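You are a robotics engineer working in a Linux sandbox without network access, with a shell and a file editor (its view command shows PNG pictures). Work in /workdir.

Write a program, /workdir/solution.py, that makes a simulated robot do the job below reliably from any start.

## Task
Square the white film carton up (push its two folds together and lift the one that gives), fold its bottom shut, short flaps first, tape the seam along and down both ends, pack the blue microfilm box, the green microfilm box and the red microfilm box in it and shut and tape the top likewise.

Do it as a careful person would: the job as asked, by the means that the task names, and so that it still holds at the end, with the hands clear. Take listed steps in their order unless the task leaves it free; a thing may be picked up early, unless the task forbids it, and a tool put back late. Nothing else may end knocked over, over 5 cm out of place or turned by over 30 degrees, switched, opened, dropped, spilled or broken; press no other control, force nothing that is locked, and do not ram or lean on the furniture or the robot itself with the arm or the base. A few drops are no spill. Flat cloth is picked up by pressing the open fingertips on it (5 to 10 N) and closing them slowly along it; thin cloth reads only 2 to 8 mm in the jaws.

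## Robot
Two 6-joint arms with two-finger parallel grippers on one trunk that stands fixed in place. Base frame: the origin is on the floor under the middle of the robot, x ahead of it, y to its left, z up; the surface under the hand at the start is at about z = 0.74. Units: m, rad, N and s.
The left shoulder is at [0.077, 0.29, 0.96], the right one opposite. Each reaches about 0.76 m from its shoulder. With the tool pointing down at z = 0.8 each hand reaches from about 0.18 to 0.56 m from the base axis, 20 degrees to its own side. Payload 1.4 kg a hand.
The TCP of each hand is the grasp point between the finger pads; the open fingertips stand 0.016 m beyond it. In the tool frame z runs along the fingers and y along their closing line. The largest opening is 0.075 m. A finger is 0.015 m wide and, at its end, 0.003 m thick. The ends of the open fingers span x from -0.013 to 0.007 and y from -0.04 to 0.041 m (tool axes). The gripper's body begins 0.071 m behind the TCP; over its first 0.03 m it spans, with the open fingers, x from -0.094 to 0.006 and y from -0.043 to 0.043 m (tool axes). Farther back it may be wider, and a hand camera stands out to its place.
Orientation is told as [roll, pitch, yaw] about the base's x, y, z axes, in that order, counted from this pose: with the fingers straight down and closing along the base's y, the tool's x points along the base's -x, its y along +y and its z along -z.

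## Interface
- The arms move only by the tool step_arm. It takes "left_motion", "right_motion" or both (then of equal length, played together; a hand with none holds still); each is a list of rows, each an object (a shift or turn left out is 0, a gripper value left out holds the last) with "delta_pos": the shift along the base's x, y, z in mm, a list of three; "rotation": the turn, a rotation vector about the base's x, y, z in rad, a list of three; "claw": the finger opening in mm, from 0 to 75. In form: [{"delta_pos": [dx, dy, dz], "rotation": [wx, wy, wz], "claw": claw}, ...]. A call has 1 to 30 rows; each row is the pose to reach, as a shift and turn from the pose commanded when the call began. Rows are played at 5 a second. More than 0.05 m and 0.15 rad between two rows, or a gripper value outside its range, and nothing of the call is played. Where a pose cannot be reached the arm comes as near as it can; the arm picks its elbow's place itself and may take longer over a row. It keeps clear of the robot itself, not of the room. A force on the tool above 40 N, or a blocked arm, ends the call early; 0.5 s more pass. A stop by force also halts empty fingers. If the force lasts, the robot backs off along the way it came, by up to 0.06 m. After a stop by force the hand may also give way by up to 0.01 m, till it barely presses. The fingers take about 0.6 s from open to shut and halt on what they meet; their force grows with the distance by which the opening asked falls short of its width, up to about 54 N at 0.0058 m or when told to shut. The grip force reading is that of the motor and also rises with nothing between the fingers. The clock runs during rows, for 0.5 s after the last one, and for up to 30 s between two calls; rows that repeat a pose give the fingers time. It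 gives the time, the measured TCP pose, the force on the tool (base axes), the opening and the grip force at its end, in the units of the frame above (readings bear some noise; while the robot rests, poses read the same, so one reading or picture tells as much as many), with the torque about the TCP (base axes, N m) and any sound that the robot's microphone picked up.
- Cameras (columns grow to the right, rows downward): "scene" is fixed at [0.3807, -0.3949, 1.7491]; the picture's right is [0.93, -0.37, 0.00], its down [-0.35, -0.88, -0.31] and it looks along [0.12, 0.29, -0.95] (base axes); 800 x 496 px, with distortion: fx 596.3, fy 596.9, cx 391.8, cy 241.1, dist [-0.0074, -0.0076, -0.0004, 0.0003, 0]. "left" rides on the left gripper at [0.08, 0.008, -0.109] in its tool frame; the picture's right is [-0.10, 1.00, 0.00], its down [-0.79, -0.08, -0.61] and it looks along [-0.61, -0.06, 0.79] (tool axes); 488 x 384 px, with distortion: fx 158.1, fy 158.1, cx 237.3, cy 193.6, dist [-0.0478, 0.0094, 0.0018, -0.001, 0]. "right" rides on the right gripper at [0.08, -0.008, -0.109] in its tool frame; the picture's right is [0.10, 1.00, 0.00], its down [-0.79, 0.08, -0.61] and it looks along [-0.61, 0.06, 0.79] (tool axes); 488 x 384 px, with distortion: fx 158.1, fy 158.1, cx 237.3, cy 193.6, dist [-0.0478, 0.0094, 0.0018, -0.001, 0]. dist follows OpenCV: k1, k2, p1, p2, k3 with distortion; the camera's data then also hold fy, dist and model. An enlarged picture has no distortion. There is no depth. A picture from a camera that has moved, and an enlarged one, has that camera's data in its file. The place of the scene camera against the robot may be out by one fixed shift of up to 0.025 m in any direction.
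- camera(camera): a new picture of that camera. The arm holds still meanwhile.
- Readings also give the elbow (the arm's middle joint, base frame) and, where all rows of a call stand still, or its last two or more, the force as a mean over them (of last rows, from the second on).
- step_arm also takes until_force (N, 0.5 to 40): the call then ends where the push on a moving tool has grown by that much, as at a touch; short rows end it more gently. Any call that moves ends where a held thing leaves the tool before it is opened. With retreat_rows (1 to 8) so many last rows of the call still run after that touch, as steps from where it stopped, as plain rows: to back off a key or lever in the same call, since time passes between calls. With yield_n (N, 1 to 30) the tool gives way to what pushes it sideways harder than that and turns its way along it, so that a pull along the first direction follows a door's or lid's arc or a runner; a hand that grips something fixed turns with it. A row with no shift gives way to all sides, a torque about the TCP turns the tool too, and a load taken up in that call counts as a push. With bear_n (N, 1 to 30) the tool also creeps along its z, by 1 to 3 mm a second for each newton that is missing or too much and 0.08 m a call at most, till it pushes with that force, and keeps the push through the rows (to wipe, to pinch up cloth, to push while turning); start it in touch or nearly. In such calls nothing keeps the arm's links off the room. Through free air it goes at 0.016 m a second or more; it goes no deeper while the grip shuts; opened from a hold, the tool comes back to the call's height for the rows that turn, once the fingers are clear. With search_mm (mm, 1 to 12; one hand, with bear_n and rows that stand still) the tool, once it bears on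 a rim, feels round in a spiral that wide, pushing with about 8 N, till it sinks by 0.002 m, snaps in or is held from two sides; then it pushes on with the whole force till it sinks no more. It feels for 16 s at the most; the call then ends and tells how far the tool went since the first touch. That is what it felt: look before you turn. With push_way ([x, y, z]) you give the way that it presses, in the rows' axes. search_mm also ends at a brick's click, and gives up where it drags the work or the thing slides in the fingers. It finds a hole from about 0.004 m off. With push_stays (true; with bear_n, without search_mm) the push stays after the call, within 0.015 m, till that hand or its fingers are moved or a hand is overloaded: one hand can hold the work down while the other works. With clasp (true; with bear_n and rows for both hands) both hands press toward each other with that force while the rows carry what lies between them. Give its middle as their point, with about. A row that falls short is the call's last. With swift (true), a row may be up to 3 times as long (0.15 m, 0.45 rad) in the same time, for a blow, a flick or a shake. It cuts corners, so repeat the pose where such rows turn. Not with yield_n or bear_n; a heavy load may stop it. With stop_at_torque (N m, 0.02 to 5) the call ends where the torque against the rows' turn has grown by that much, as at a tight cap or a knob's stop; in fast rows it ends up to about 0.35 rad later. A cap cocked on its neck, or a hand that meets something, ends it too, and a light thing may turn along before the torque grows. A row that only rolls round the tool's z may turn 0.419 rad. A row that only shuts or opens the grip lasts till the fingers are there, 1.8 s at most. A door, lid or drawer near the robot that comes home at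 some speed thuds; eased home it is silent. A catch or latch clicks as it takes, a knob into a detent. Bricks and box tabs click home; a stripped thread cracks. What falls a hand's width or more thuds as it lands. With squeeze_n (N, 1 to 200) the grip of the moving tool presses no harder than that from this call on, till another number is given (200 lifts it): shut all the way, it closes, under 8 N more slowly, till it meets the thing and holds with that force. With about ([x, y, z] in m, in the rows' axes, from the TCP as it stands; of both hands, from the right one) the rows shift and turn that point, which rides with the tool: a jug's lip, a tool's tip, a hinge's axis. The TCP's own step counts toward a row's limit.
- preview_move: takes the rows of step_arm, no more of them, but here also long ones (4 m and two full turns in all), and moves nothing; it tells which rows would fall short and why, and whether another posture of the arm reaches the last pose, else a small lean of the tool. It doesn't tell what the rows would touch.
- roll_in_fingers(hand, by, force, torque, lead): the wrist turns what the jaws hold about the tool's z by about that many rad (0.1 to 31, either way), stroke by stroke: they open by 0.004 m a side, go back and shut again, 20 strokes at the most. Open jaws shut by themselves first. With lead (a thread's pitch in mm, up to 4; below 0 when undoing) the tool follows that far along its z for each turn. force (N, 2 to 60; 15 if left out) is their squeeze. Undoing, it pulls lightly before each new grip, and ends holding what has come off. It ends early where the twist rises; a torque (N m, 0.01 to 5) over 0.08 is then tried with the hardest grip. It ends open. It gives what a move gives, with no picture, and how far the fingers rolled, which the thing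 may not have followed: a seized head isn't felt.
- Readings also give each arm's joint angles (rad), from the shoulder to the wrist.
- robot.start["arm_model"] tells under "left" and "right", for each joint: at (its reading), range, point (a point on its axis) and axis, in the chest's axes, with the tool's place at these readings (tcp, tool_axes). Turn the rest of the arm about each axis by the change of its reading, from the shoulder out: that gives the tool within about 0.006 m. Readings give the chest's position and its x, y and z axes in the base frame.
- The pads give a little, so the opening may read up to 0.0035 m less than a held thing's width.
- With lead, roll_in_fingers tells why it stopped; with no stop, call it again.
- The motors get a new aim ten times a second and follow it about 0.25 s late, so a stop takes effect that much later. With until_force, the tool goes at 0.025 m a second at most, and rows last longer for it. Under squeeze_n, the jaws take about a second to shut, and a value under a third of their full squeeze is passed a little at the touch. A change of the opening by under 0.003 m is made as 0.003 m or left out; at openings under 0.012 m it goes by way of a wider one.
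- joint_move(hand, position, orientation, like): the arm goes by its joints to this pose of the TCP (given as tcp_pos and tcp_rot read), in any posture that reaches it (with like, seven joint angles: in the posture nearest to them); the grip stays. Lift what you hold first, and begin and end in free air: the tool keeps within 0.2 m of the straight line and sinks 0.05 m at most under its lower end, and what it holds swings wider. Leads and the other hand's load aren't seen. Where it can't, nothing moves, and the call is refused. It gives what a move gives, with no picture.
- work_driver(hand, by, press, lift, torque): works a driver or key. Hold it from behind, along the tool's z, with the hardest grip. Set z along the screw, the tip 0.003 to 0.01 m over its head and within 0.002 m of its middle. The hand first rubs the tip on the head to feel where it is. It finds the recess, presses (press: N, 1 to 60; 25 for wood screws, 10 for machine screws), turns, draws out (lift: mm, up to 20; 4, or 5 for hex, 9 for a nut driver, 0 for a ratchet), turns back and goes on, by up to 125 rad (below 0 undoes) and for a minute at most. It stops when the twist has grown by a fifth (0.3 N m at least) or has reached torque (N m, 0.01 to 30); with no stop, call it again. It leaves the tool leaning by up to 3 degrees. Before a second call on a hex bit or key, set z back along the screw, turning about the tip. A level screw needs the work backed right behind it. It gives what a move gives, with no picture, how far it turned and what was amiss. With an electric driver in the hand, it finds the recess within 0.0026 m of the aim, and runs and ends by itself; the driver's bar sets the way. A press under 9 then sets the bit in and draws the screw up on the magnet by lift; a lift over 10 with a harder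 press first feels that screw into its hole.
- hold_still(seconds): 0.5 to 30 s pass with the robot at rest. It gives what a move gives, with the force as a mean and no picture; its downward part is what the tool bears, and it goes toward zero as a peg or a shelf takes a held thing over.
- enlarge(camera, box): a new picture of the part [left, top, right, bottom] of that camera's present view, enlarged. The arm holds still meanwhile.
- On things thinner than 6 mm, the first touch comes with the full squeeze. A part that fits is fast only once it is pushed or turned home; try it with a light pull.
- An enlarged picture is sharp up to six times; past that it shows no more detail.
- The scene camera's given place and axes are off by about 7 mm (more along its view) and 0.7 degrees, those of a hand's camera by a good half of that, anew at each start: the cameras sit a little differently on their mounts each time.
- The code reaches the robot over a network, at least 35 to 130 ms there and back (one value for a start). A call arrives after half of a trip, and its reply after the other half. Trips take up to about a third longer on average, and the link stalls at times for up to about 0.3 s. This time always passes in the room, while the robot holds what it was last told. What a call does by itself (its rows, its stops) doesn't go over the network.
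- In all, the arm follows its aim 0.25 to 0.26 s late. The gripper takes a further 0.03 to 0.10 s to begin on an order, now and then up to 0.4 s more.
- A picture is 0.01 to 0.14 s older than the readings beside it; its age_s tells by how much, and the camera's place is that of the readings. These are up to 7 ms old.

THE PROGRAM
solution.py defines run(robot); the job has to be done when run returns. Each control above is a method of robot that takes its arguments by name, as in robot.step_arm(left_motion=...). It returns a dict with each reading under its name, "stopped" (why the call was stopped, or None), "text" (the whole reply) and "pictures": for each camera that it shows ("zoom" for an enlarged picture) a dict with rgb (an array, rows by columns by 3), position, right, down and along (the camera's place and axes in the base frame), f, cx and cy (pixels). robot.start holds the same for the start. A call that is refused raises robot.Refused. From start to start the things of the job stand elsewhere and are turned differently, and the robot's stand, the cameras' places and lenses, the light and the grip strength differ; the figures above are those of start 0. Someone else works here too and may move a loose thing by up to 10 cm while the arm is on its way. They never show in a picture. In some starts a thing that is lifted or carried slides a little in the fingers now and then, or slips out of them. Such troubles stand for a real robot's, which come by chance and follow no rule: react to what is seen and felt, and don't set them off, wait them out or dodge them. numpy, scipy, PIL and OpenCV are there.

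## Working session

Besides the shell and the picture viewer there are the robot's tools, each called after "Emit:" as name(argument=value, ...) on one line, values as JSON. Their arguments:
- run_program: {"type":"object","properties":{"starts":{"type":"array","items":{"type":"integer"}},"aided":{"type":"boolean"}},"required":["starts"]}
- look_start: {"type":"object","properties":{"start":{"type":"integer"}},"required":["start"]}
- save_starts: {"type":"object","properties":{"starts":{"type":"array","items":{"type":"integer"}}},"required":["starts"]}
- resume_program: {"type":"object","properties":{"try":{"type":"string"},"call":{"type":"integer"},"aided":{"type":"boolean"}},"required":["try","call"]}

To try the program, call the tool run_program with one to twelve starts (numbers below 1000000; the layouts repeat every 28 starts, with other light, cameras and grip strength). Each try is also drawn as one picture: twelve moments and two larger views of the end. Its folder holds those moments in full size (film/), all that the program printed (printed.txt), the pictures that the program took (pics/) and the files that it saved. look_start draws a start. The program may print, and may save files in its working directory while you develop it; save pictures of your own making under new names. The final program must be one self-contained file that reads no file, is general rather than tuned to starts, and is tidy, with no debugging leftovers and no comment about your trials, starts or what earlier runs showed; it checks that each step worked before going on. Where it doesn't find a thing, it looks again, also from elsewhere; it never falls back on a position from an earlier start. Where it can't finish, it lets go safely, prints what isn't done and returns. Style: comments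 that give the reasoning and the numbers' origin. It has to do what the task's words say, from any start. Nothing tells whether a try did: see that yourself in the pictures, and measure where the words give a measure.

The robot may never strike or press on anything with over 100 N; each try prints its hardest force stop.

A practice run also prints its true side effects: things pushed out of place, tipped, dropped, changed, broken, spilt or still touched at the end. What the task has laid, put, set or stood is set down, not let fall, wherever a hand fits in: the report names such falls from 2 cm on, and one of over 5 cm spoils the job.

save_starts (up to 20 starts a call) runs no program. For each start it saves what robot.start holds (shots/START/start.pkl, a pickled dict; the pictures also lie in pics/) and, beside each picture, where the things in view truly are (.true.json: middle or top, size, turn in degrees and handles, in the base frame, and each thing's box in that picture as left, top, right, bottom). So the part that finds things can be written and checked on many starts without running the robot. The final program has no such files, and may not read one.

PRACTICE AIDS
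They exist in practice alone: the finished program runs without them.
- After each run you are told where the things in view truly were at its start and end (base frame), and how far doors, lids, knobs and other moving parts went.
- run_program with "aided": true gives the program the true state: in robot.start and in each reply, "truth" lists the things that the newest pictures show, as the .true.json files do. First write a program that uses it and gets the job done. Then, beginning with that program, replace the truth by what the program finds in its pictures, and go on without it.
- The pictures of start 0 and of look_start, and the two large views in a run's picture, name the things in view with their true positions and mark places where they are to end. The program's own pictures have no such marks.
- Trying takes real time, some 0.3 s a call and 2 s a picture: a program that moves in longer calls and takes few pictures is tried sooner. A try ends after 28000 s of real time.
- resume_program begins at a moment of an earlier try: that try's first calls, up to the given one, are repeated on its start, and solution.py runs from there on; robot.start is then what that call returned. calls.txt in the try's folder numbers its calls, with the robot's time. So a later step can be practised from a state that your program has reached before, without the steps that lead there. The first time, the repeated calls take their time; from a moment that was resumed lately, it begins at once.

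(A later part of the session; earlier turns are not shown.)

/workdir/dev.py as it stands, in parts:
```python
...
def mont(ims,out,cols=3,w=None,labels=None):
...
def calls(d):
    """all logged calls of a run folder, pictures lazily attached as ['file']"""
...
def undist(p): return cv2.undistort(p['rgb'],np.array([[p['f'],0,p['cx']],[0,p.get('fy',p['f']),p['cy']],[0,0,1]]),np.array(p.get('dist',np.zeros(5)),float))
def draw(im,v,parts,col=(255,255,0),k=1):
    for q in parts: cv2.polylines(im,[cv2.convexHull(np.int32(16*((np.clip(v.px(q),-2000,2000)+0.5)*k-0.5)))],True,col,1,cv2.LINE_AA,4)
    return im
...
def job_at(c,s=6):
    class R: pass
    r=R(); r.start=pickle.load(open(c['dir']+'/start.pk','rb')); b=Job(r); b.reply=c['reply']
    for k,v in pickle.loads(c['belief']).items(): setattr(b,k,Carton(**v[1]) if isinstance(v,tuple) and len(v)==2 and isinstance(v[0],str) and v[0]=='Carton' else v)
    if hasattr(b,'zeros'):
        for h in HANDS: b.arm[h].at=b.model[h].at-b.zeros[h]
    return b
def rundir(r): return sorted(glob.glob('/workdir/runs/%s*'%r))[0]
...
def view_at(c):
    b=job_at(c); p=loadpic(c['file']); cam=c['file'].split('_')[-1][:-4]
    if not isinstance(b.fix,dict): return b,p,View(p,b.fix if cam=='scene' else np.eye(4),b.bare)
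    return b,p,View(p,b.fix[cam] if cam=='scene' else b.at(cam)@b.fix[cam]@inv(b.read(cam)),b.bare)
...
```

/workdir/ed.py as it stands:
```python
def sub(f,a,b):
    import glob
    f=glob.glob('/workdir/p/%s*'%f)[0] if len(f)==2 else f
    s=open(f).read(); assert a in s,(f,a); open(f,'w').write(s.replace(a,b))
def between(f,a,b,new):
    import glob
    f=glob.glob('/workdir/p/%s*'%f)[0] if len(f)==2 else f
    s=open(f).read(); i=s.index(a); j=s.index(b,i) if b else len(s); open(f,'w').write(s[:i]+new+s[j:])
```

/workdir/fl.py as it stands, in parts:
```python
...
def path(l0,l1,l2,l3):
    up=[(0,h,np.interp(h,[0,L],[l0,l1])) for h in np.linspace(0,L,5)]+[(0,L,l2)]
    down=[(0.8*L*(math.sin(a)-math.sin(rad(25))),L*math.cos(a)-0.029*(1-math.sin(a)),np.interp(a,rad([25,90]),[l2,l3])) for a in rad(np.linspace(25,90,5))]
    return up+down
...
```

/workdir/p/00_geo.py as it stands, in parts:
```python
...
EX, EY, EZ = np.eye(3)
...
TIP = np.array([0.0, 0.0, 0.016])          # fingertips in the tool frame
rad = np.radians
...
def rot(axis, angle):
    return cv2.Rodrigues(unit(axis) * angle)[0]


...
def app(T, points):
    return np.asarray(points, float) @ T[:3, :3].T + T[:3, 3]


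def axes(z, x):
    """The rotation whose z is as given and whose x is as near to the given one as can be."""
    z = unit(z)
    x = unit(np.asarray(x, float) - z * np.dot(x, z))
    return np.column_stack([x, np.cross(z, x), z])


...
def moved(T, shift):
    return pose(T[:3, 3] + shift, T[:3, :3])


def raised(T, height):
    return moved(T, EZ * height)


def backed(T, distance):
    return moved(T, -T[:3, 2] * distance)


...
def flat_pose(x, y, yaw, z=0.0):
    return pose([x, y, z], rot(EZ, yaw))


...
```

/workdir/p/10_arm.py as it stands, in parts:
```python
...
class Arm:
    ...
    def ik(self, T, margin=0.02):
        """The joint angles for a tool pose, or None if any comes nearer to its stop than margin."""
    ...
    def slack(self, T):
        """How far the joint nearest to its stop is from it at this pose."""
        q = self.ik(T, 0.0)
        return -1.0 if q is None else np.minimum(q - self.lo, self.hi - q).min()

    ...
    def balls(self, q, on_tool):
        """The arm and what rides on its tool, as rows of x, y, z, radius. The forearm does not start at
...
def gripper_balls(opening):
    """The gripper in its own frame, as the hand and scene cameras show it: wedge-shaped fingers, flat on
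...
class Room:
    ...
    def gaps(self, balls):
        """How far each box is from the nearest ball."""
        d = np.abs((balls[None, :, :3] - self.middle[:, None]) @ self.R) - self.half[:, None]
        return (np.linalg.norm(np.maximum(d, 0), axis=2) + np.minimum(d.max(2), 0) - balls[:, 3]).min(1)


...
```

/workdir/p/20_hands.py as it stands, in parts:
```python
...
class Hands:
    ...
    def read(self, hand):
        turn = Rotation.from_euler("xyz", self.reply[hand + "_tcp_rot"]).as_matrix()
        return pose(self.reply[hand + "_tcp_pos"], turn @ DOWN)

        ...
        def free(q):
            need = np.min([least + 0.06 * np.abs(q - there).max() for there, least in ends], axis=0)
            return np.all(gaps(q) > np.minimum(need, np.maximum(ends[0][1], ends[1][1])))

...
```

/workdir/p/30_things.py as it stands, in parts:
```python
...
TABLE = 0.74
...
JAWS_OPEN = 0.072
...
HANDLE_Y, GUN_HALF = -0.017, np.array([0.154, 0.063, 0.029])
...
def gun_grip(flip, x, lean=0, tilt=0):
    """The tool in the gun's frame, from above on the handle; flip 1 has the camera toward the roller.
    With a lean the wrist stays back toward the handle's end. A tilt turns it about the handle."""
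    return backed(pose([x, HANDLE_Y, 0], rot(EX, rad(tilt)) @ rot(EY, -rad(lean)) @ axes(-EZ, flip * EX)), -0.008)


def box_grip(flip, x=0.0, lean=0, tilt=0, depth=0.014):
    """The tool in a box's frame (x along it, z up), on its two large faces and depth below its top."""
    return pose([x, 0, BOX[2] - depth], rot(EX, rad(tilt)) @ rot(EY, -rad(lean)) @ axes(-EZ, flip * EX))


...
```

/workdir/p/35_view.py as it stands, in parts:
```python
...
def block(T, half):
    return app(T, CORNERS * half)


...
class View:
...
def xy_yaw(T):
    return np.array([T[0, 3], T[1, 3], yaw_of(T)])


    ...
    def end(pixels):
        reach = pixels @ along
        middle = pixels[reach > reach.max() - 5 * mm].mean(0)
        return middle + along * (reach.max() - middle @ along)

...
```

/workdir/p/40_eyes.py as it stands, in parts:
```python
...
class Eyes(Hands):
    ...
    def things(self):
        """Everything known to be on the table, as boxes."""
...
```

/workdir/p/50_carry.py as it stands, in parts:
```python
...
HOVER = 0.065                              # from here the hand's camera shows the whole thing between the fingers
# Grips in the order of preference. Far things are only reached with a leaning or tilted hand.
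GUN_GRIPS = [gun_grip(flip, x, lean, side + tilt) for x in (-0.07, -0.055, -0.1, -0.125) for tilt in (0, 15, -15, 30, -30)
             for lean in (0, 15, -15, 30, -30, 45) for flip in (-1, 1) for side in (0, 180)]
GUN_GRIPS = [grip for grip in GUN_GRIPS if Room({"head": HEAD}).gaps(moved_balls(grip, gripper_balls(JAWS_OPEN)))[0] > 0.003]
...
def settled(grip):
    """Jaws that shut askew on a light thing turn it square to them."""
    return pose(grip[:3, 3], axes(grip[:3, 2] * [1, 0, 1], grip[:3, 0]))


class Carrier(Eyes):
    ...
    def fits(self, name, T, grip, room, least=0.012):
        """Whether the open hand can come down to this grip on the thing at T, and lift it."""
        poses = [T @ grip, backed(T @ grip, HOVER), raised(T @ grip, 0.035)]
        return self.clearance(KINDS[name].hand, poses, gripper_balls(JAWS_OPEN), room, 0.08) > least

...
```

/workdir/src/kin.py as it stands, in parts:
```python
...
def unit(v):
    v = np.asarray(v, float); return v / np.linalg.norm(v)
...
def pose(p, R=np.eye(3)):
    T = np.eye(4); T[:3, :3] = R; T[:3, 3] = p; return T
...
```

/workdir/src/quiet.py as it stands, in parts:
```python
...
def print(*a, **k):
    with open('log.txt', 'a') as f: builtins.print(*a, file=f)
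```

```bash
cd /workdir && cat > t12.py <<'EOF'
exec(open('dev.py').read())
for r in ('095_start122','095_start123'):
    C=[c for c in calls(rundir(r)) if c['belief'] and 'tape gun aside' in c['tag'] or c['belief'] and c['tag'].startswith('1')]
    print(r,len(C),[c['tag'] for c in C][:3])
    C=[c for c in calls(rundir(r)) if c['belief']]
    j=job_at(C[-1]); j.maybe=[]
    T=j.loose['gun']; print(xy_yaw(T), j.front, xy_yaw(j.carton.place), j.leaflet is not None and xy_yaw(j.leaflet))
    cand=[flat_pose(max(0.36, j.front + 0.06), y, rad(yaw), TABLE + GUN_HALF[2]) for y in (-0.67, -0.65, -0.63) for yaw in (30, 40)]
    P=j.free('gun',cand,0.015); print('places',len(P))
    room=j.room(['gun'])
    G=[g for g in GUN_GRIPS if j.fits('gun',T,g,room,0.003)]; print('grips',len(G),len(GUN_GRIPS))
    G2=[g for g in GUN_GRIPS if j.arm['right'].slack(T@g)>0.08]; print('reach',len(G2))
    for p in cand: print(xy_yaw(p), sum(j.fits('gun',p,settled(g),room,0.003) for g in G), sum(j.fits('gun',p,settled(g),room,0.003) for g in GUN_GRIPS))
EOF
python3 t12.py
```

```text
095_start122 10 ['moving the tape gun aside', 'moving the tape gun aside', 'moving the tape gun aside']
[ 0.534 -0.586  0.685] 0.2828886723789351 [ 0.454 -0.182  0.021] [ 0.797 -0.116  0.33 ]
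places 6
grips 0 334
reach 64
[ 0.36  -0.67   0.524] 0 94
[ 0.36  -0.67   0.698] 0 63
[ 0.36  -0.65   0.524] 0 97
[ 0.36  -0.65   0.698] 0 79
[ 0.36  -0.63   0.524] 0 93
[ 0.36  -0.63   0.698] 0 88
095_start123 10 ['moving the tape gun aside', 'moving the tape gun aside', 'moving the tape gun aside']
[ 0.535 -0.613  0.665] 0.24324034792154461 [ 0.528 -0.198 -0.06 ] [ 0.794 -0.051  0.28 ]
places 6
grips 0 334
reach 63
[ 0.36  -0.67   0.524] 0 92
[ 0.36  -0.67   0.698] 0 59
[ 0.36  -0.65   0.524] 0 96
[ 0.36  -0.65   0.698] 0 78
[ 0.36  -0.63   0.524] 0 93
[ 0.36  -0.63   0.698] 0 89
```

```bash
cd /workdir && cat >> t12.py <<'EOF'
    for g in G2[:5]:
        for P in (T@g,backed(T@g,HOVER),raised(T@g,0.035)):
            q=j.arm['right'].ik(P,0.08)
            if q is None: print('  none',end=''); continue
            gp=room.gaps(j.arm['right'].balls(q,gripper_balls(JAWS_OPEN))); print('  ',room.names[gp.argmin()],round(gp.min(),3),end='')
        print()
    print({k:xy_yaw(v) for k,v in j.loose.items()})
    c=C[-1]; b,p,v=view_at(c); im=undist(p); draw(im,v,[block(*x) for x in b.things().values()]); Image.fromarray(im).save('v/%s.png'%r)
mont(['v/095_start122.png','v/095_start123.png'],'a.jpg',2)
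EOF
python3 t12.py | grep -v '^\[ 0.36'; sed -n 1,193p p/30_things.py
```

```text
095_start122 10 ['moving the tape gun aside', 'moving the tape gun aside', 'moving the tape gun aside']
[ 0.534 -0.586  0.685] 0.2828886723789351 [ 0.454 -0.182  0.021] [ 0.797 -0.116  0.33 ]
places 6
grips 0 334
reach 64
   table -0.004   table 0.059   table 0.031
   table -0.005   table 0.055   table 0.03
   table -0.005   table 0.056   table 0.03
   table -0.005   table 0.055   table 0.03
   table -0.005   table 0.05   table 0.03
{'blue': array([0.371, 0.205, 0.977]), 'green': array([0.445, 0.034, 0.08 ]), 'red': array([0.59 , 0.194, 0.784]), 'gun': array([ 0.534, -0.586,  0.685])}
095_start123 10 ['moving the tape gun aside', 'moving the tape gun aside', 'moving the tape gun aside']
[ 0.535 -0.613  0.665] 0.24324034792154461 [ 0.528 -0.198 -0.06 ] [ 0.794 -0.051  0.28 ]
places 6
grips 0 334
reach 63
   table -0.004   table 0.059   table 0.031
   table -0.005   table 0.055   table 0.03
   table -0.005   table 0.056   table 0.03
   table -0.005   table 0.055   table 0.03
   table -0.005   table 0.05   table 0.03
{'blue': array([0.454, 0.039, 1.24 ]), 'green': array([0.332, 0.167, 1.491]), 'red': array([ 0.547,  0.164, -0.28 ]), 'gun': array([ 0.535, -0.613,  0.665])}


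# ---------------------------------------------------------------- the things of the job
# Sizes are those of the job's own things, measured once from enlarged pictures.

TABLE = 0.74
LONG, WIDE, CARD = 0.12, 0.085, 0.0035     # half length and width between the inner faces; thickness
WALL, END_WALL, FLAP = 0.058, 0.0545, 0.085    # half heights of the long and short walls; flap length
OPEN, SHUT = (0, 0, 0, 0), (90, 90, 90, 90)    # flap angles: near, left, far, right
SPRUNG = 42                                # where a long flap that has been shut springs back to
BOX = np.array([0.049, 0.02, 0.049])       # half sizes of a microfilm box
COLOURS = ("blue", "green", "red")
FLAT = 2.0                                 # degrees between the walls of the flat carton
JAWS_OPEN = 0.072
FORK = 0.04
STRADDLE = 0.05                            # the opening with which one hand holds both long flaps down


@dataclass
class Carton:
    """The carton at a place on the table: x away from the robot, y along its length to the left.
    Lying, the place is under its lower long wall and the upper flaps face the robot."""
    place: np.ndarray
    standing: bool = False
    square: float = 90.0                   # angle between a long and a short wall
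    upper: tuple = OPEN
    lower: tuple = OPEN
    taped: bool = False                    # whether tape holds the upper flaps down

    def middle(self):
        """The frame in the middle of the tube, z toward the upper flaps."""
        if self.standing:
            return self.place @ pose(EZ * (WALL + (FLAP if self.lower == OPEN else CARD)))
        a = rad(self.square)
        return self.place @ pose([0, -WIDE * math.cos(a), WIDE * math.sin(a) + CARD], rot(EY, -np.pi / 2))

    def top(self):
        """The frame in the middle of the opening, at the height of the long flaps' creases."""
        return self.middle() @ pose(EZ * WALL)

    def plates(self):
        """Walls and flaps as boxes: a pose and half sizes each."""
        a, middle, plates = rad(self.square), self.middle(), {}
        across = WIDE * np.array([math.sin(a), -math.cos(a), 0])
        corners = [-across - LONG * EY, -across + LONG * EY, across + LONG * EY, across - LONG * EY]
        for i in range(4):
            p, q = corners[i], corners[(i + 1) % 4]
            along, half, height = unit(q - p), np.linalg.norm(q - p) / 2, (WALL, END_WALL)[i % 2]
            out = np.cross(EZ, along)
            plates["wall %d" % i] = (middle @ pose((p + q + out * CARD) / 2, axes(out, along)),
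                                     [half, height, CARD / 2])
            for end, angles in ((1, self.upper), (-1, self.lower)):
                c, s = math.cos(rad(angles[i])), math.sin(rad(angles[i]))
                way, face = end * EZ * c - out * s, out * c + end * EZ * s
                centre = (p + q + way * FLAP + face * CARD) / 2 + end * EZ * height
                plates["flap %d %d" % (i, end)] = (middle @ pose(centre, axes(face, along)),
                                                   [half, FLAP / 2, CARD / 2])
        return plates


# The tape gun's frame, as it lies: x from the handle to the roller, z up. The tape leaves toward +y.
ROLLER, ROLLER_R = np.array([0.141, -0.05, 0.0]), 0.0125
ROLL, ROLL_R = np.array([0.034, 0.0075, 0.0]), 0.055
HANDLE_Y, GUN_HALF = -0.017, np.array([0.154, 0.063, 0.029])
UPSIDE_DOWN = pose(np.zeros(3), np.diag([1.0, -1.0, -1.0]))
HEAD = (pose([0.066, 0, 0]), (0.088, *GUN_HALF[1:]))
HANDLE = (pose([-0.092, HANDLE_Y, 0]), (0.0615, 0.011, 0.015))
GUN_BALLS = np.array([(x, HANDLE_Y, 0, 0.016) for x in np.linspace(-0.14, -0.03, 6)]
                     + [(*(ROLL + 0.03 * rot(EZ, a)[:, 0]), 0.029) for a in np.arange(8) * np.pi / 4]
                     + [(x, y, z, 0.0125) for x, y in ((0.141, -0.05), (0.137, -0.03), (0.11, -0.028))
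                        for z in (-0.016, 0.016)])
BOX_BALLS = np.array([(x, 0, z, 0.02) for x in np.linspace(-0.032, 0.032, 3) for z in np.linspace(-0.029, 0.029, 3)])


@dataclass(frozen=True)
class Kind:
    """What is needed to find, grip and carry a loose thing."""
    title: str
    hand: str
    lookouts: list                         # where that hand looks for it; None is the scene camera
    blocks: list                           # its shape as an obstacle
    balls: np.ndarray                      # and as a load
    width: float                           # in the jaws
    squeeze: float
    weight: float
    middle: tuple = (0, 0, 0)


KINDS = {colour: Kind(colour + " box", "left", [None, (0.36, 0.22, 1.0), (0.42, 0.04, 1.02), (0.4, 0.4, 1.0)],
                      [(np.eye(4), BOX)], BOX_BALLS, 0.04, 20, 1.5) for colour in COLOURS}
KINDS["gun"] = Kind("tape gun", "right", [None, (0.42, -0.5, 0.96), (0.4, -0.62, 0.96), (0.32, -0.42, 1.0), (0.25, -0.66, 1.0)],
                    [HEAD, HANDLE], GUN_BALLS, 0.022, 200, 4.3, (0.02, 0, 0))


def leaning(side, lean, pitch=0.0, turn=0.0):
    """Fingers down and closing along x, the wrist leaning toward the side's end (+1 left) and back toward
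    the robot by pitch, all turned about the vertical. The camera is on the left. Angles in degrees."""
    down = [0, -side * math.sin(rad(lean)), -math.cos(rad(lean))]
    return rot(EZ, rad(turn)) @ rot(EY, -rad(pitch)) @ axes(down, EY)


def on_flap(out, crease, angle, r):
    """A point on a flap's outer face, r from its crease, with the flap's direction and outward normal."""
    c, s = math.cos(rad(angle)), math.sin(rad(angle))
    way, face = EZ * c - out * s, out * c + EZ * s
    return crease + way * r + face * CARD, way, face


def fork(side, angle):
    """Jaws open by FORK astride a short flap, with the pad of the outer finger on it."""
    point, _, _ = on_flap(side * EY, side * EY * LONG - EZ * CARD, angle, 0.062)
    lean = np.interp(angle, [0, 55], [0, 18])
    return tip_pose(point, rot(EX, -side * rad(lean)) @ rot(EY, -rad(43)) @ DOWN, TIP + side * EY * FORK / 2)


def creaser(side, angle):
    """Shut fingertips on the middle of a short flap. The left hand has its slanted side toward the flap,
    so it must lean farther to stay clear of it."""
    point, _, face = on_flap(side * EY, side * EY * LONG - EZ * CARD, angle, 0.06)
    lean = np.interp(angle, [0, 105], [58, 34] if side > 0 else [42, 20])
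    return tip_pose(point + 0.0015 * face, leaning(side, lean, 15 if side > 0 else 25))


def presser(height):
    """The right gripper with its slanted side level, which is long enough to lie on both short flaps."""
    z = rot(EZ, rad(2)) @ rot(EX, -rad(49.5)) @ EY
    return tip_pose([-0.034, 0.066, height], axes(z, EZ), (-0.006, 0, 0.016))


def flap_grip(side):
    """Jaws on the left or right short flap, in the frame of the carton's middle. So high up, the arms only
    reach with their wrists well back."""
    return pose([-0.012, side * (LONG + CARD / 2), END_WALL + FLAP - 0.01], rot(EY, -rad(43)) @ DOWN)


def edge_grip(slant, bend=0.0):
    """The left jaws on the free edge of the far long flap, in the frame of the carton's middle. They point
    to the right, slant degrees from square to that edge, and bend the flap outward."""
    R = axes(-EZ * math.cos(rad(slant)) - EY * math.sin(rad(slant)), -EZ)
    return pose([WIDE + CARD / 2, 0.02, WALL + FLAP - 0.014], rot(EY, rad(bend)) @ R)


def long_grip(side, angle):
    """The left jaws round the left edge of the far (+1) or near long flap. They point nearly along its
    crease, so that folding it is mostly a roll of the wrist."""
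    point, way, face = on_flap(side * EX, side * EX * WIDE, angle, 0.052)
    slant = rad(70 if side > 0 else 80)
    return pose(point - face * CARD / 2 + EY * 0.103, axes(-way * math.cos(slant) - EY * math.sin(slant), -way))


def anchor(angle, lift=0.0):
    """The right fingertips on the far flap, as upright as the wrist allows, so that their pads bite."""
    point, _, face = on_flap(EX, EX * WIDE, angle, 0.055)
    return tip_pose(point + face * lift - EY * 0.075, leaning(-1, 11, 10))


def holder(angle, lift=0.0):
    """The left hand, open by STRADDLE, with its near fingertip on the near flap. When that is shut, the
    other fingertip is on the far flap."""
    point, _, face = on_flap(-EX, -EX * WIDE, angle, WIDE - 0.018)
    R = leaning(1, 36, np.interp(angle, [0, 90], [15, 0]), 22)
    return tip_pose(point + face * lift + EY * 0.078, R, TIP - np.sign(R[0, 1]) * EY * (STRADDLE / 2 + 0.001))


def steadier(lift=0.0):
    """The shut left fingertips on the lid. Of all poses this keeps the left arm farthest above the right
    one, while that leads the gun down the left end wall."""
    heading = rot(EZ, rad(-42))
    R = axes(heading @ rot(EY, -rad(32)) @ -EZ, -heading[:, 0]) @ rot(EZ, rad(-26))
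    return tip_pose([-0.018, 0.062, CARD + lift], R)


def clasp(side, slant, turn):
    """A shut hand's tips at the origin, on an end wall; a slant of 90 degrees is square to it. Only the
    pads bite, and they only touch within 30 degrees of that. The hand is rolled by turn, top away."""
    z = rot(EY, rad(25)) @ [math.cos(rad(slant)), -side * math.sin(rad(slant)), 0]
    return tip_pose(np.zeros(3), axes(z, -side * EY) @ rot(EZ, -side * rad(turn)), (0.005, 0, 0.016))


def gun_grip(flip, x, lean=0, tilt=0):
    """The tool in the gun's frame, from above on the handle; flip 1 has the camera toward the roller.
    With a lean the wrist stays back toward the handle's end. A tilt turns it about the handle."""
    return backed(pose([x, HANDLE_Y, 0], rot(EX, rad(tilt)) @ rot(EY, -rad(lean)) @ axes(-EZ, flip * EX)), -0.008)


def box_grip(flip, x=0.0, lean=0, tilt=0, depth=0.014):
    """The tool in a box's frame (x along it, z up), on its two large faces and depth below its top."""
    return pose([x, 0, BOX[2] - depth], rot(EX, rad(tilt)) @ rot(EY, -rad(lean)) @ axes(-EZ, flip * EX))


def gun_at(y, z, lean):
    """The gun's pose with its roller over the seam, the handle leaning to the left by lean degrees."""
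    return tip_pose([0, y, z], axes(-EX, -rot(EX, -rad(lean)) @ EZ), ROLLER)
```

View /workdir/v/a.jpg

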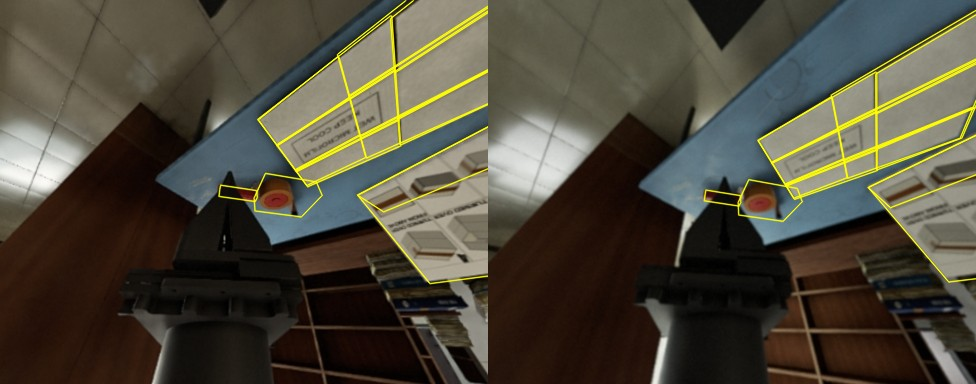

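```bash
cd /workdir && grep -n -A5 "def gun_grip" p_bak086/30_things.py; grep -n -A3 "^GUN_GRIPS" p_bak086/50_carry.py; grep -n -B1 -A22 "def gripper_balls" p/10_arm.py; python3 - <<'EOF'
exec(open('dev.py').read())
LAY=pickle.load(open('layouts0.pkl','rb'))
for n in sorted(LAY):
    T=LAY[n]['loose']['gun']; p=app(T,(-0.07,HANDLE_Y,0)); print(n,xy_yaw(T),round(math.dist(p[:2],(0.077,-0.29)),3),end=' | ' if n%2==0 else '\n')
EOF
```

```text
176:def gun_grip(flip, x, lean=0):
177-    """The tool in the gun's frame, from above on the handle; flip 1 has the camera toward the roller.
178-    With a lean the wrist stays back toward the handle's end."""
179-    return backed(pose([x, HANDLE_Y, 0], rot(EY, -rad(lean)) @ axes(-EZ, flip * EX)), -0.008)
180-
181-
7:GUN_GRIPS = [gun_grip(-1, x, lean) for lean in (0, 15, 30, 45) for x in (-0.07, -0.1)]
8-TAPING_GRIP = gun_grip(1, -0.05)           # near the roll, so that the roller's lever on the wrist is short
9-# For packing, the hand is straight and set toward the camera's side, which must pass outside the near flap.
10-PACKING_GRIPS = [box_grip(flip, 0.018 * flip, 0, tilt) for tilt in (0, 12, -12) for flip in (1, -1)]
98-
99:def gripper_balls(opening):
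100-    """The gripper in its own frame, as the hand and scene cameras show it: wedge-shaped fingers, flat on
101-    the +x side and slanted on the other, then the rail, the motor, the wrist and the camera on its stalk."""
102-    balls = []
103-    for z in (0.016, 0.006, -0.005, -0.018, -0.032, -0.046, -0.06):
104-        slant = np.interp(-z, [-0.016, 0.03, 0.06], [-0.006, -0.045, -0.095])
105-        thick = np.interp(-z, [-0.016, 0.009, 0.065], [0.003, 0.007, 0.026])
106-        for x in np.linspace(slant, 0.007, int((0.007 - slant) / 0.022) + 2):
107-            balls += [(x, s * (opening / 2 + t), z, 0.0) for s in (-1, 1) for t in (0.0, thick)]
108-    balls += [(x, y, -0.081, 0.012) for x in np.linspace(-0.085, -0.005, 5) for y in np.linspace(-0.033, 0.033, 4)]
109-    balls += [(-0.044, 0, z, 0.032) for z in (-0.11, -0.135, -0.167)]
110-    balls += [(x, 0, -0.122, 0.01) for x in (0.0, 0.02, 0.04, 0.06)] + [(0.087, 0, -0.12, 0.02)]
111-    return np.array(balls)
112-
113-
114-class Room:
115-    """Obstacles as boxes, each a pose and its half sizes."""
116-
117-    def __init__(self, boxes):
118-        self.names = list(boxes)
119-        self.R = np.array([T[:3, :3] for T, _ in boxes.values()])
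120-        self.middle = np.array([T[:3, 3] for T, _ in boxes.values()])
121-        self.half = np.array([half for _, half in boxes.values()], float)
0 [ 0.527 -0.552  0.405] 0.497 | 1 [ 0.624 -0.568  0.383] 0.583
2 [ 0.616 -0.61  -0.273] 0.564 | 3 [ 0.441 -0.468  0.349] 0.374
4 [ 0.368 -0.582  0.44 ] 0.411 | 5 [ 0.38  -0.478  0.205] 0.323
6 [ 0.49  -0.535  0.3  ] 0.45 | 7 [ 0.465 -0.494 -0.063] 0.384
8 [ 0.454 -0.556  0.405] 0.444 | 9 [ 0.562 -0.494  0.4  ] 0.493
10 [ 0.481 -0.595  0.335] 0.486 | 11 [ 0.495 -0.627  0.23 ] 0.511
12 [ 0.467 -0.666  0.233] 0.522 | 13 [ 0.631 -0.624  0.273] 0.615
14 [ 0.518 -0.5   -0.253] 0.424 | 15 [ 0.411 -0.636  0.16 ] 0.459
16 [ 0.449 -0.481  0.387] 0.391 | 17 [ 0.404 -0.455  0.16 ] 0.324
18 [ 0.507 -0.612  0.2  ] 0.507 | 19 [ 0.484 -0.599  0.405] 0.496
20 [ 0.471 -0.527  0.26 ] 0.428 | 21 [ 0.376 -0.586  0.403] 0.416
22 [ 0.457 -0.515  0.248] 0.409 | 23 [ 0.555 -0.458  0.29 ] 0.463
24 [ 0.379 -0.575  0.23 ] 0.396 | 25 [ 0.585 -0.56   0.544] 0.558
26 [ 0.412 -0.448  0.178] 0.328 | 27 [ 0.494 -0.488  0.305] 0.426
```

```bash
cd /workdir && python3 - <<'EOF'
exec(open('dev.py').read())
LAY=pickle.load(open('layouts0.pkl','rb'))
for r,n in (('095_start122',10),('095_start123',11),('095_start118',6),('095_start121',9),('095_start120',8)):
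    C=calls(rundir(r))
    print(r)
    for c in (C[0],C[-1]):
        print('  ',[(k[:10],t.get('centre',t.get('top')),t['yaw']) for k,t in c['truth'].items() if 'gun' in k or 'box' in k or k=='carton'])
    print('  ',{k:xy_yaw(T) for k,T in LAY[n]['loose'].items()},xy_yaw(LAY[n]['carton']),xy_yaw(LAY[n]['leaflet']))
    print('  ',[(t['name'][:10],t.get('centre',t.get('top')),t['yaw']) for t in json.load(open(glob.glob('shots/%d/pics/*scene.true.json'%n)[0])) if 'gun' in t['name'] or 'box' in t['name']])
EOF
```

```text
095_start122
   [('blue micro', [0.377, 0.208, 0.789], -123.0), ('green micr', [0.453, 0.039, 0.789], 7.0), ('red microf', [0.596, 0.201, 0.789], 44.0)]
   [('blue micro', [0.377, 0.208, 0.789], -123.0), ('green micr', [0.453, 0.039, 0.789], 7.0), ('red microf', [0.596, 0.201, 0.789], 44.0), ('red tape g', [0.55, -0.587, 0.769], 37.0), ('carton', [0.466, -0.175, 0.742], -88.0)]
   {'blue': array([ 0.377,  0.208, -2.147]), 'green': array([0.453, 0.039, 0.122]), 'red': array([0.596, 0.201, 0.768]), 'gun': array([ 0.481, -0.595,  0.335])} [ 0.466 -0.175  0.035] [ 0.812 -0.099  0.34 ]Traceback (most recent call last):
  File "<stdin>", line 9, in <module>
TypeError: string indices must be integers, not 'str'
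```

```bash
cd /workdir && cat lay0.py; ls shots; python3 - <<'EOF'
exec(open('dev.py').read())
LAY=pickle.load(open('layouts0.pkl','rb'))
seen={}
for d in sorted(glob.glob('runs/*_start*')):
    n=int(d.split('start')[1])
    if not os.path.exists(d+'/calls.pkl') or n<100 or n in seen: continue
    C=calls(d)
    if C[0]['t']>1: continue
    g=[c['truth']['red tape gun'] for c in C if 'red tape gun' in c['truth']]
    if g: seen[n]=1; print(n,n%28,g[0]['centre'],g[0]['yaw'],xy_yaw(LAY[n%28]['loose']['gun'])*[1,1,57.3])
EOF
```

```text
# approximate layouts from the start pictures
exec(open('dev.py').read())
LAY={}
for n in range(28):
    S=start(n); T={}
    for f in glob.glob('shots/%d/pics/*.true.json'%n):
        d=json.load(open(f)); d=d['things'] if isinstance(d,dict) and 'things' in d else d
        for t in d: T[t['name'].replace('white film ','')]=t
    class R: pass
    r=R(); r.start=S; j=Job(r); v=View(S['pictures']['scene'],np.eye(4),j.bare)
    j.loose={c:flat_pose(*T[c+' microfilm box']['centre'][:2],rad(T[c+' microfilm box']['yaw']),TABLE+BOX[2]) for c in COLOURS if c+' microfilm box' in T}
    t=T['carton inside']; C=flat_pose(*t['top'][:2],rad(t['yaw']+90),TABLE)
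    C=C@pose([0.052,0,0])
    try: j.read_table(v)
    except Failed as e: print(n,e)
    g=T.get('red tape gun')
    j.loose['gun']=flat_pose(*g['centre'][:2],rad(g['yaw']),TABLE+GUN_HALF[2]) if g else C@flat_pose(0,-0.42,0.3,GUN_HALF[2])
    P=j.leaflet
    LAY[n]=dict(front=j.front,left=j.left_edge,leaflet=P,carton=C,loose=j.loose)
    if P is None: print(n,'no leaflet'); continue
    room=Room({k:(P@a,h) for k,(a,h) in LEAFLET.items()})
    def xmax(y0,y1):
        for x in np.arange(0.4,0.8,0.002):
            B=np.array([(x+0.143,y,TABLE+0.002,0) for y in np.linspace(y0,y1,20)])
            if room.gaps(B).min()<0.002: return x
        return 0.8
    print(n,'e %.2f left %.2f'%(j.front,j.left_edge),'leaflet',xy_yaw(P).round(2),'xmax tube %.3f flat %.3f'%(xmax(-0.125,0.125),xmax(-0.29,0.125)),xy_yaw(C).round(2),len(j.loose),bool(g))
pickle.dump(LAY,open('layouts0.pkl','wb'))
0
1
10
11
12
13
14
15
16
17
18
19
2
20
21
22
23
24
25
26
27
3
4
5
6
7
8
9
101 17 [0.478, -0.42, 0.769] -2.0 [ 0.404 -0.455  9.189]
102 18 [0.474, -0.601, 0.769] 10.0 [ 0.507 -0.612 11.46 ]
103 19 [0.496, -0.563, 0.769] 28.0 [ 0.484 -0.599 23.19 ]
104 20 [0.465, -0.515, 0.769] 15.0 [ 0.471 -0.527 14.898]
105 21 [0.396, -0.611, 0.769] 21.0 [ 0.376 -0.586 23.075]
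106 22 [0.519, -0.536, 0.769] 32.0 [ 0.457 -0.515 14.19 ]
113 1 [0.592, -0.545, 0.769] 21.0 [ 0.624 -0.568 21.929]
114 2 [0.596, -0.623, 0.769] -17.0 [  0.616  -0.61  -15.626]
107 23 [0.541, -0.468, 0.769] 16.0 [ 0.555 -0.458 16.617]
108 24 [0.38, -0.552, 0.769] 14.0 [ 0.379 -0.575 13.19 ]
109 25 [0.599, -0.536, 0.769] 5.0 [ 0.585 -0.56  31.191]
110 26 [0.458, -0.518, 0.769] 35.0 [ 0.412 -0.448 10.189]
111 27 [0.475, -0.504, 0.769] 15.0 [ 0.494 -0.488 17.499]
112 0 [0.489, -0.516, 0.769] 5.0 [ 0.527 -0.552 23.19 ]
115 3 [0.428, -0.475, 0.769] 17.0 [ 0.441 -0.468 20.001]
116 4 [0.396, -0.585, 0.769] -15.0 [ 0.368 -0.582 25.191]
117 5 [0.374, -0.501, 0.769] 10.0 [ 0.38  -0.478 11.769]
118 6 [0.474, -0.551, 0.769] 10.0 [ 0.49  -0.535 17.19 ]
119 7 [0.469, -0.496, 0.769] -5.0 [ 0.465 -0.494 -3.593]
120 8 [0.374, -0.601, 0.769] 10.0 [ 0.454 -0.556 23.19 ]
121 9 [0.563, -0.472, 0.769] 22.0 [ 0.562 -0.494 22.92 ]
122 10 [0.55, -0.587, 0.769] 37.0 [ 0.481 -0.595 19.19 ]
123 11 [0.518, -0.627, 0.769] 35.0 [ 0.495 -0.627 13.19 ]
```

```bash
cd /workdir && cat ed.py; python3 - <<'EOF'
from ed import *
between('30','def gun_grip(','def box_grip(','''def gun_grip(flip, x, lean=0, tilt=0):
    """The tool in the gun's frame, from above on the handle; flip 1 has the camera toward the roller.
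    With a lean the wrist stays back toward the handle's end. A tilt turns it about the handle.
    It goes as deep as leaves 5 mm under the lower one of the open fingertips."""
    t = rad(tilt)
    depth = (GUN_HALF[2] - 0.005 - (JAWS_OPEN / 2 + 0.003) * abs(math.sin(t))) / abs(math.cos(t)) - TIP[2]
    return backed(pose([x, HANDLE_Y, 0], rot(EX, t) @ rot(EY, -rad(lean)) @ axes(-EZ, flip * EX)), -depth)


''')
EOF
grep -n "^TIP\|^def tip_pose" -A3 p/*.py | head -20; sed -n '/^def gun_grip/,/^def gun_at/p' p/30_things.py
```

```text
def sub(f,a,b):
    import glob
    f=glob.glob('/workdir/p/%s*'%f)[0] if len(f)==2 else f
    s=open(f).read(); assert a in s,(f,a); open(f,'w').write(s.replace(a,b))
def between(f,a,b,new):
    import glob
    f=glob.glob('/workdir/p/%s*'%f)[0] if len(f)==2 else f
    s=open(f).read(); i=s.index(a); j=s.index(b,i) if b else len(s); open(f,'w').write(s[:i]+new+s[j:])
p/00_geo.py:15:TIP = np.array([0.0, 0.0, 0.016])          # fingertips in the tool frame
p/00_geo.py-16-rad = np.radians
p/00_geo.py-17-
p/00_geo.py-18-
--
p/00_geo.py:59:def tip_pose(p, R, tip=TIP):
p/00_geo.py-60-    """The tool pose that brings the tool's point `tip` to p."""
p/00_geo.py-61-    return pose(np.asarray(p, float) - R @ np.asarray(tip, float), R)
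p/00_geo.py-62-
def gun_grip(flip, x, lean=0, tilt=0):
    """The tool in the gun's frame, from above on the handle; flip 1 has the camera toward the roller.
    With a lean the wrist stays back toward the handle's end. A tilt turns it about the handle.
    It goes as deep as leaves 5 mm under the lower one of the open fingertips."""
    t = rad(tilt)
    depth = (GUN_HALF[2] - 0.005 - (JAWS_OPEN / 2 + 0.003) * abs(math.sin(t))) / abs(math.cos(t)) - TIP[2]
    return backed(pose([x, HANDLE_Y, 0], rot(EX, t) @ rot(EY, -rad(lean)) @ axes(-EZ, flip * EX)), -depth)


def box_grip(flip, x=0.0, lean=0, tilt=0, depth=0.014):
    """The tool in a box's frame (x along it, z up), on its two large faces and depth below its top."""
    return pose([x, 0, BOX[2] - depth], rot(EX, rad(tilt)) @ rot(EY, -rad(lean)) @ axes(-EZ, flip * EX))


def gun_at(y, z, lean):
```

```bash
cd /workdir && python3 - <<'EOF'
from ed import *
sub('50','for tilt in (0, 15, -15, 30, -30)\n','for tilt in (0, 10, -10, 20, -20)\n')
EOF
cat > t13.py <<'EOF'
exec(open('dev.py').read())
C=[c for c in calls(rundir('095_start122')) if c['belief']]
j=job_at(C[-1]); j.maybe=[]; j.carton=None; j.leaflet=None; j.loose={}
park=[flat_pose(max(0.36, j.front + 0.06), y, rad(yaw), TABLE + GUN_HALF[2]) for y in (-0.67, -0.65, -0.63) for yaw in (30, 40)]
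room=j.room(['gun'])
PG=[g for g in GUN_GRIPS if j.fits('gun',park[0],g,room,0.003)]
t=time.time()
for yaw in (-25,0,20,40,55):
    print('yaw',yaw)
    for y in (-0.7,-0.65,-0.6,-0.55,-0.5):
        row=''
        for x in (0.5,0.54,0.58,0.62,0.66,0.7,0.74):
            T=flat_pose(x,y,rad(yaw),TABLE+GUN_HALF[2])
            a=next((g for g in GUN_GRIPS if j.fits('gun',T,g,room,0.003) and any(j.fits('gun',p,settled(g),room,0.003) for p in park)),None)
            def back(S): return any(j.fits('gun',S,settled(g),room,0.003) for g in PG)
            toward=unit((j.arm['right'].point[0]-T[:3,3])*[1,1,0])
            r=next((k for k,(d,w) in enumerate([(0,0),(0,-15),(0.012,-15),(0.024,-15),(0.03,-22)]) if back(moved(T,toward*d)@flat_pose(0,0,rad(w)))),'-')
            row+=' %s/%s'%('--' if a is None else '%2d'%round(np.degrees(np.arcsin(abs(a[2,1])))),r)
        print('  ',y,row)
print(time.time()-t)
EOF
python3 t13.py
```

```text
yaw -25
   -0.7   0/0  0/0  0/0  0/0  0/0 10/2 --/-
   -0.65   0/0  0/0  0/0  0/0  0/0  0/0 10/-
   -0.6   0/0  0/0  0/0  0/0  0/0  0/0 20/0
   -0.55   0/0  0/0  0/0  0/0  0/0  0/0  0/0
   -0.5   0/0  0/0  0/0  0/0  0/0  0/0  0/0
yaw 0
   -0.7   0/0  0/0  0/0 20/1 --/1 --/4 --/-
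   -0.65   0/0  0/0  0/0  0/0 20/0 --/1 --/4
   -0.6   0/0  0/0  0/0  0/0  0/0 10/0 --/2
   -0.55   0/0  0/0  0/0  0/0  0/0  0/0 10/1
   -0.5   0/0  0/0  0/0  0/0  0/0  0/0  0/0
yaw 20
   -0.7  10/1 10/1 20/1 20/1 --/4 --/- --/-
   -0.65   0/0  0/0 10/0 10/1 20/2 --/4 --/-
   -0.6   0/0  0/0  0/0  0/0 20/1 --/2 --/4
   -0.55   0/0  0/0  0/0  0/0  0/0 --/0 --/2
   -0.5   0/0  0/0  0/0  0/0  0/0  0/0 --/1
yaw 40
   -0.7  20/4 --/4 --/- --/- --/- --/- --/-
   -0.65  10/1 20/2 --/4 --/4 --/- --/- --/-
   -0.6  10/0 10/1 20/1 20/2 --/4 --/4 --/-
   -0.55   0/0  0/0 10/1 20/1 20/1 --/3 --/-
   -0.5   0/0  0/0  0/0  0/0 10/1 20/1 --/3
yaw 55
   -0.7  20/- --/- --/- --/- --/- --/- --/-
   -0.65  20/4 20/- --/- --/- --/- --/- --/-
   -0.6  10/1 20/3 --/4 --/- --/- --/- --/-
   -0.55   0/0 10/1 20/2 --/4 --/- --/- --/-
   -0.5   0/0 10/0 10/1 20/1 --/4 --/4 --/-
10.972924947738647
```

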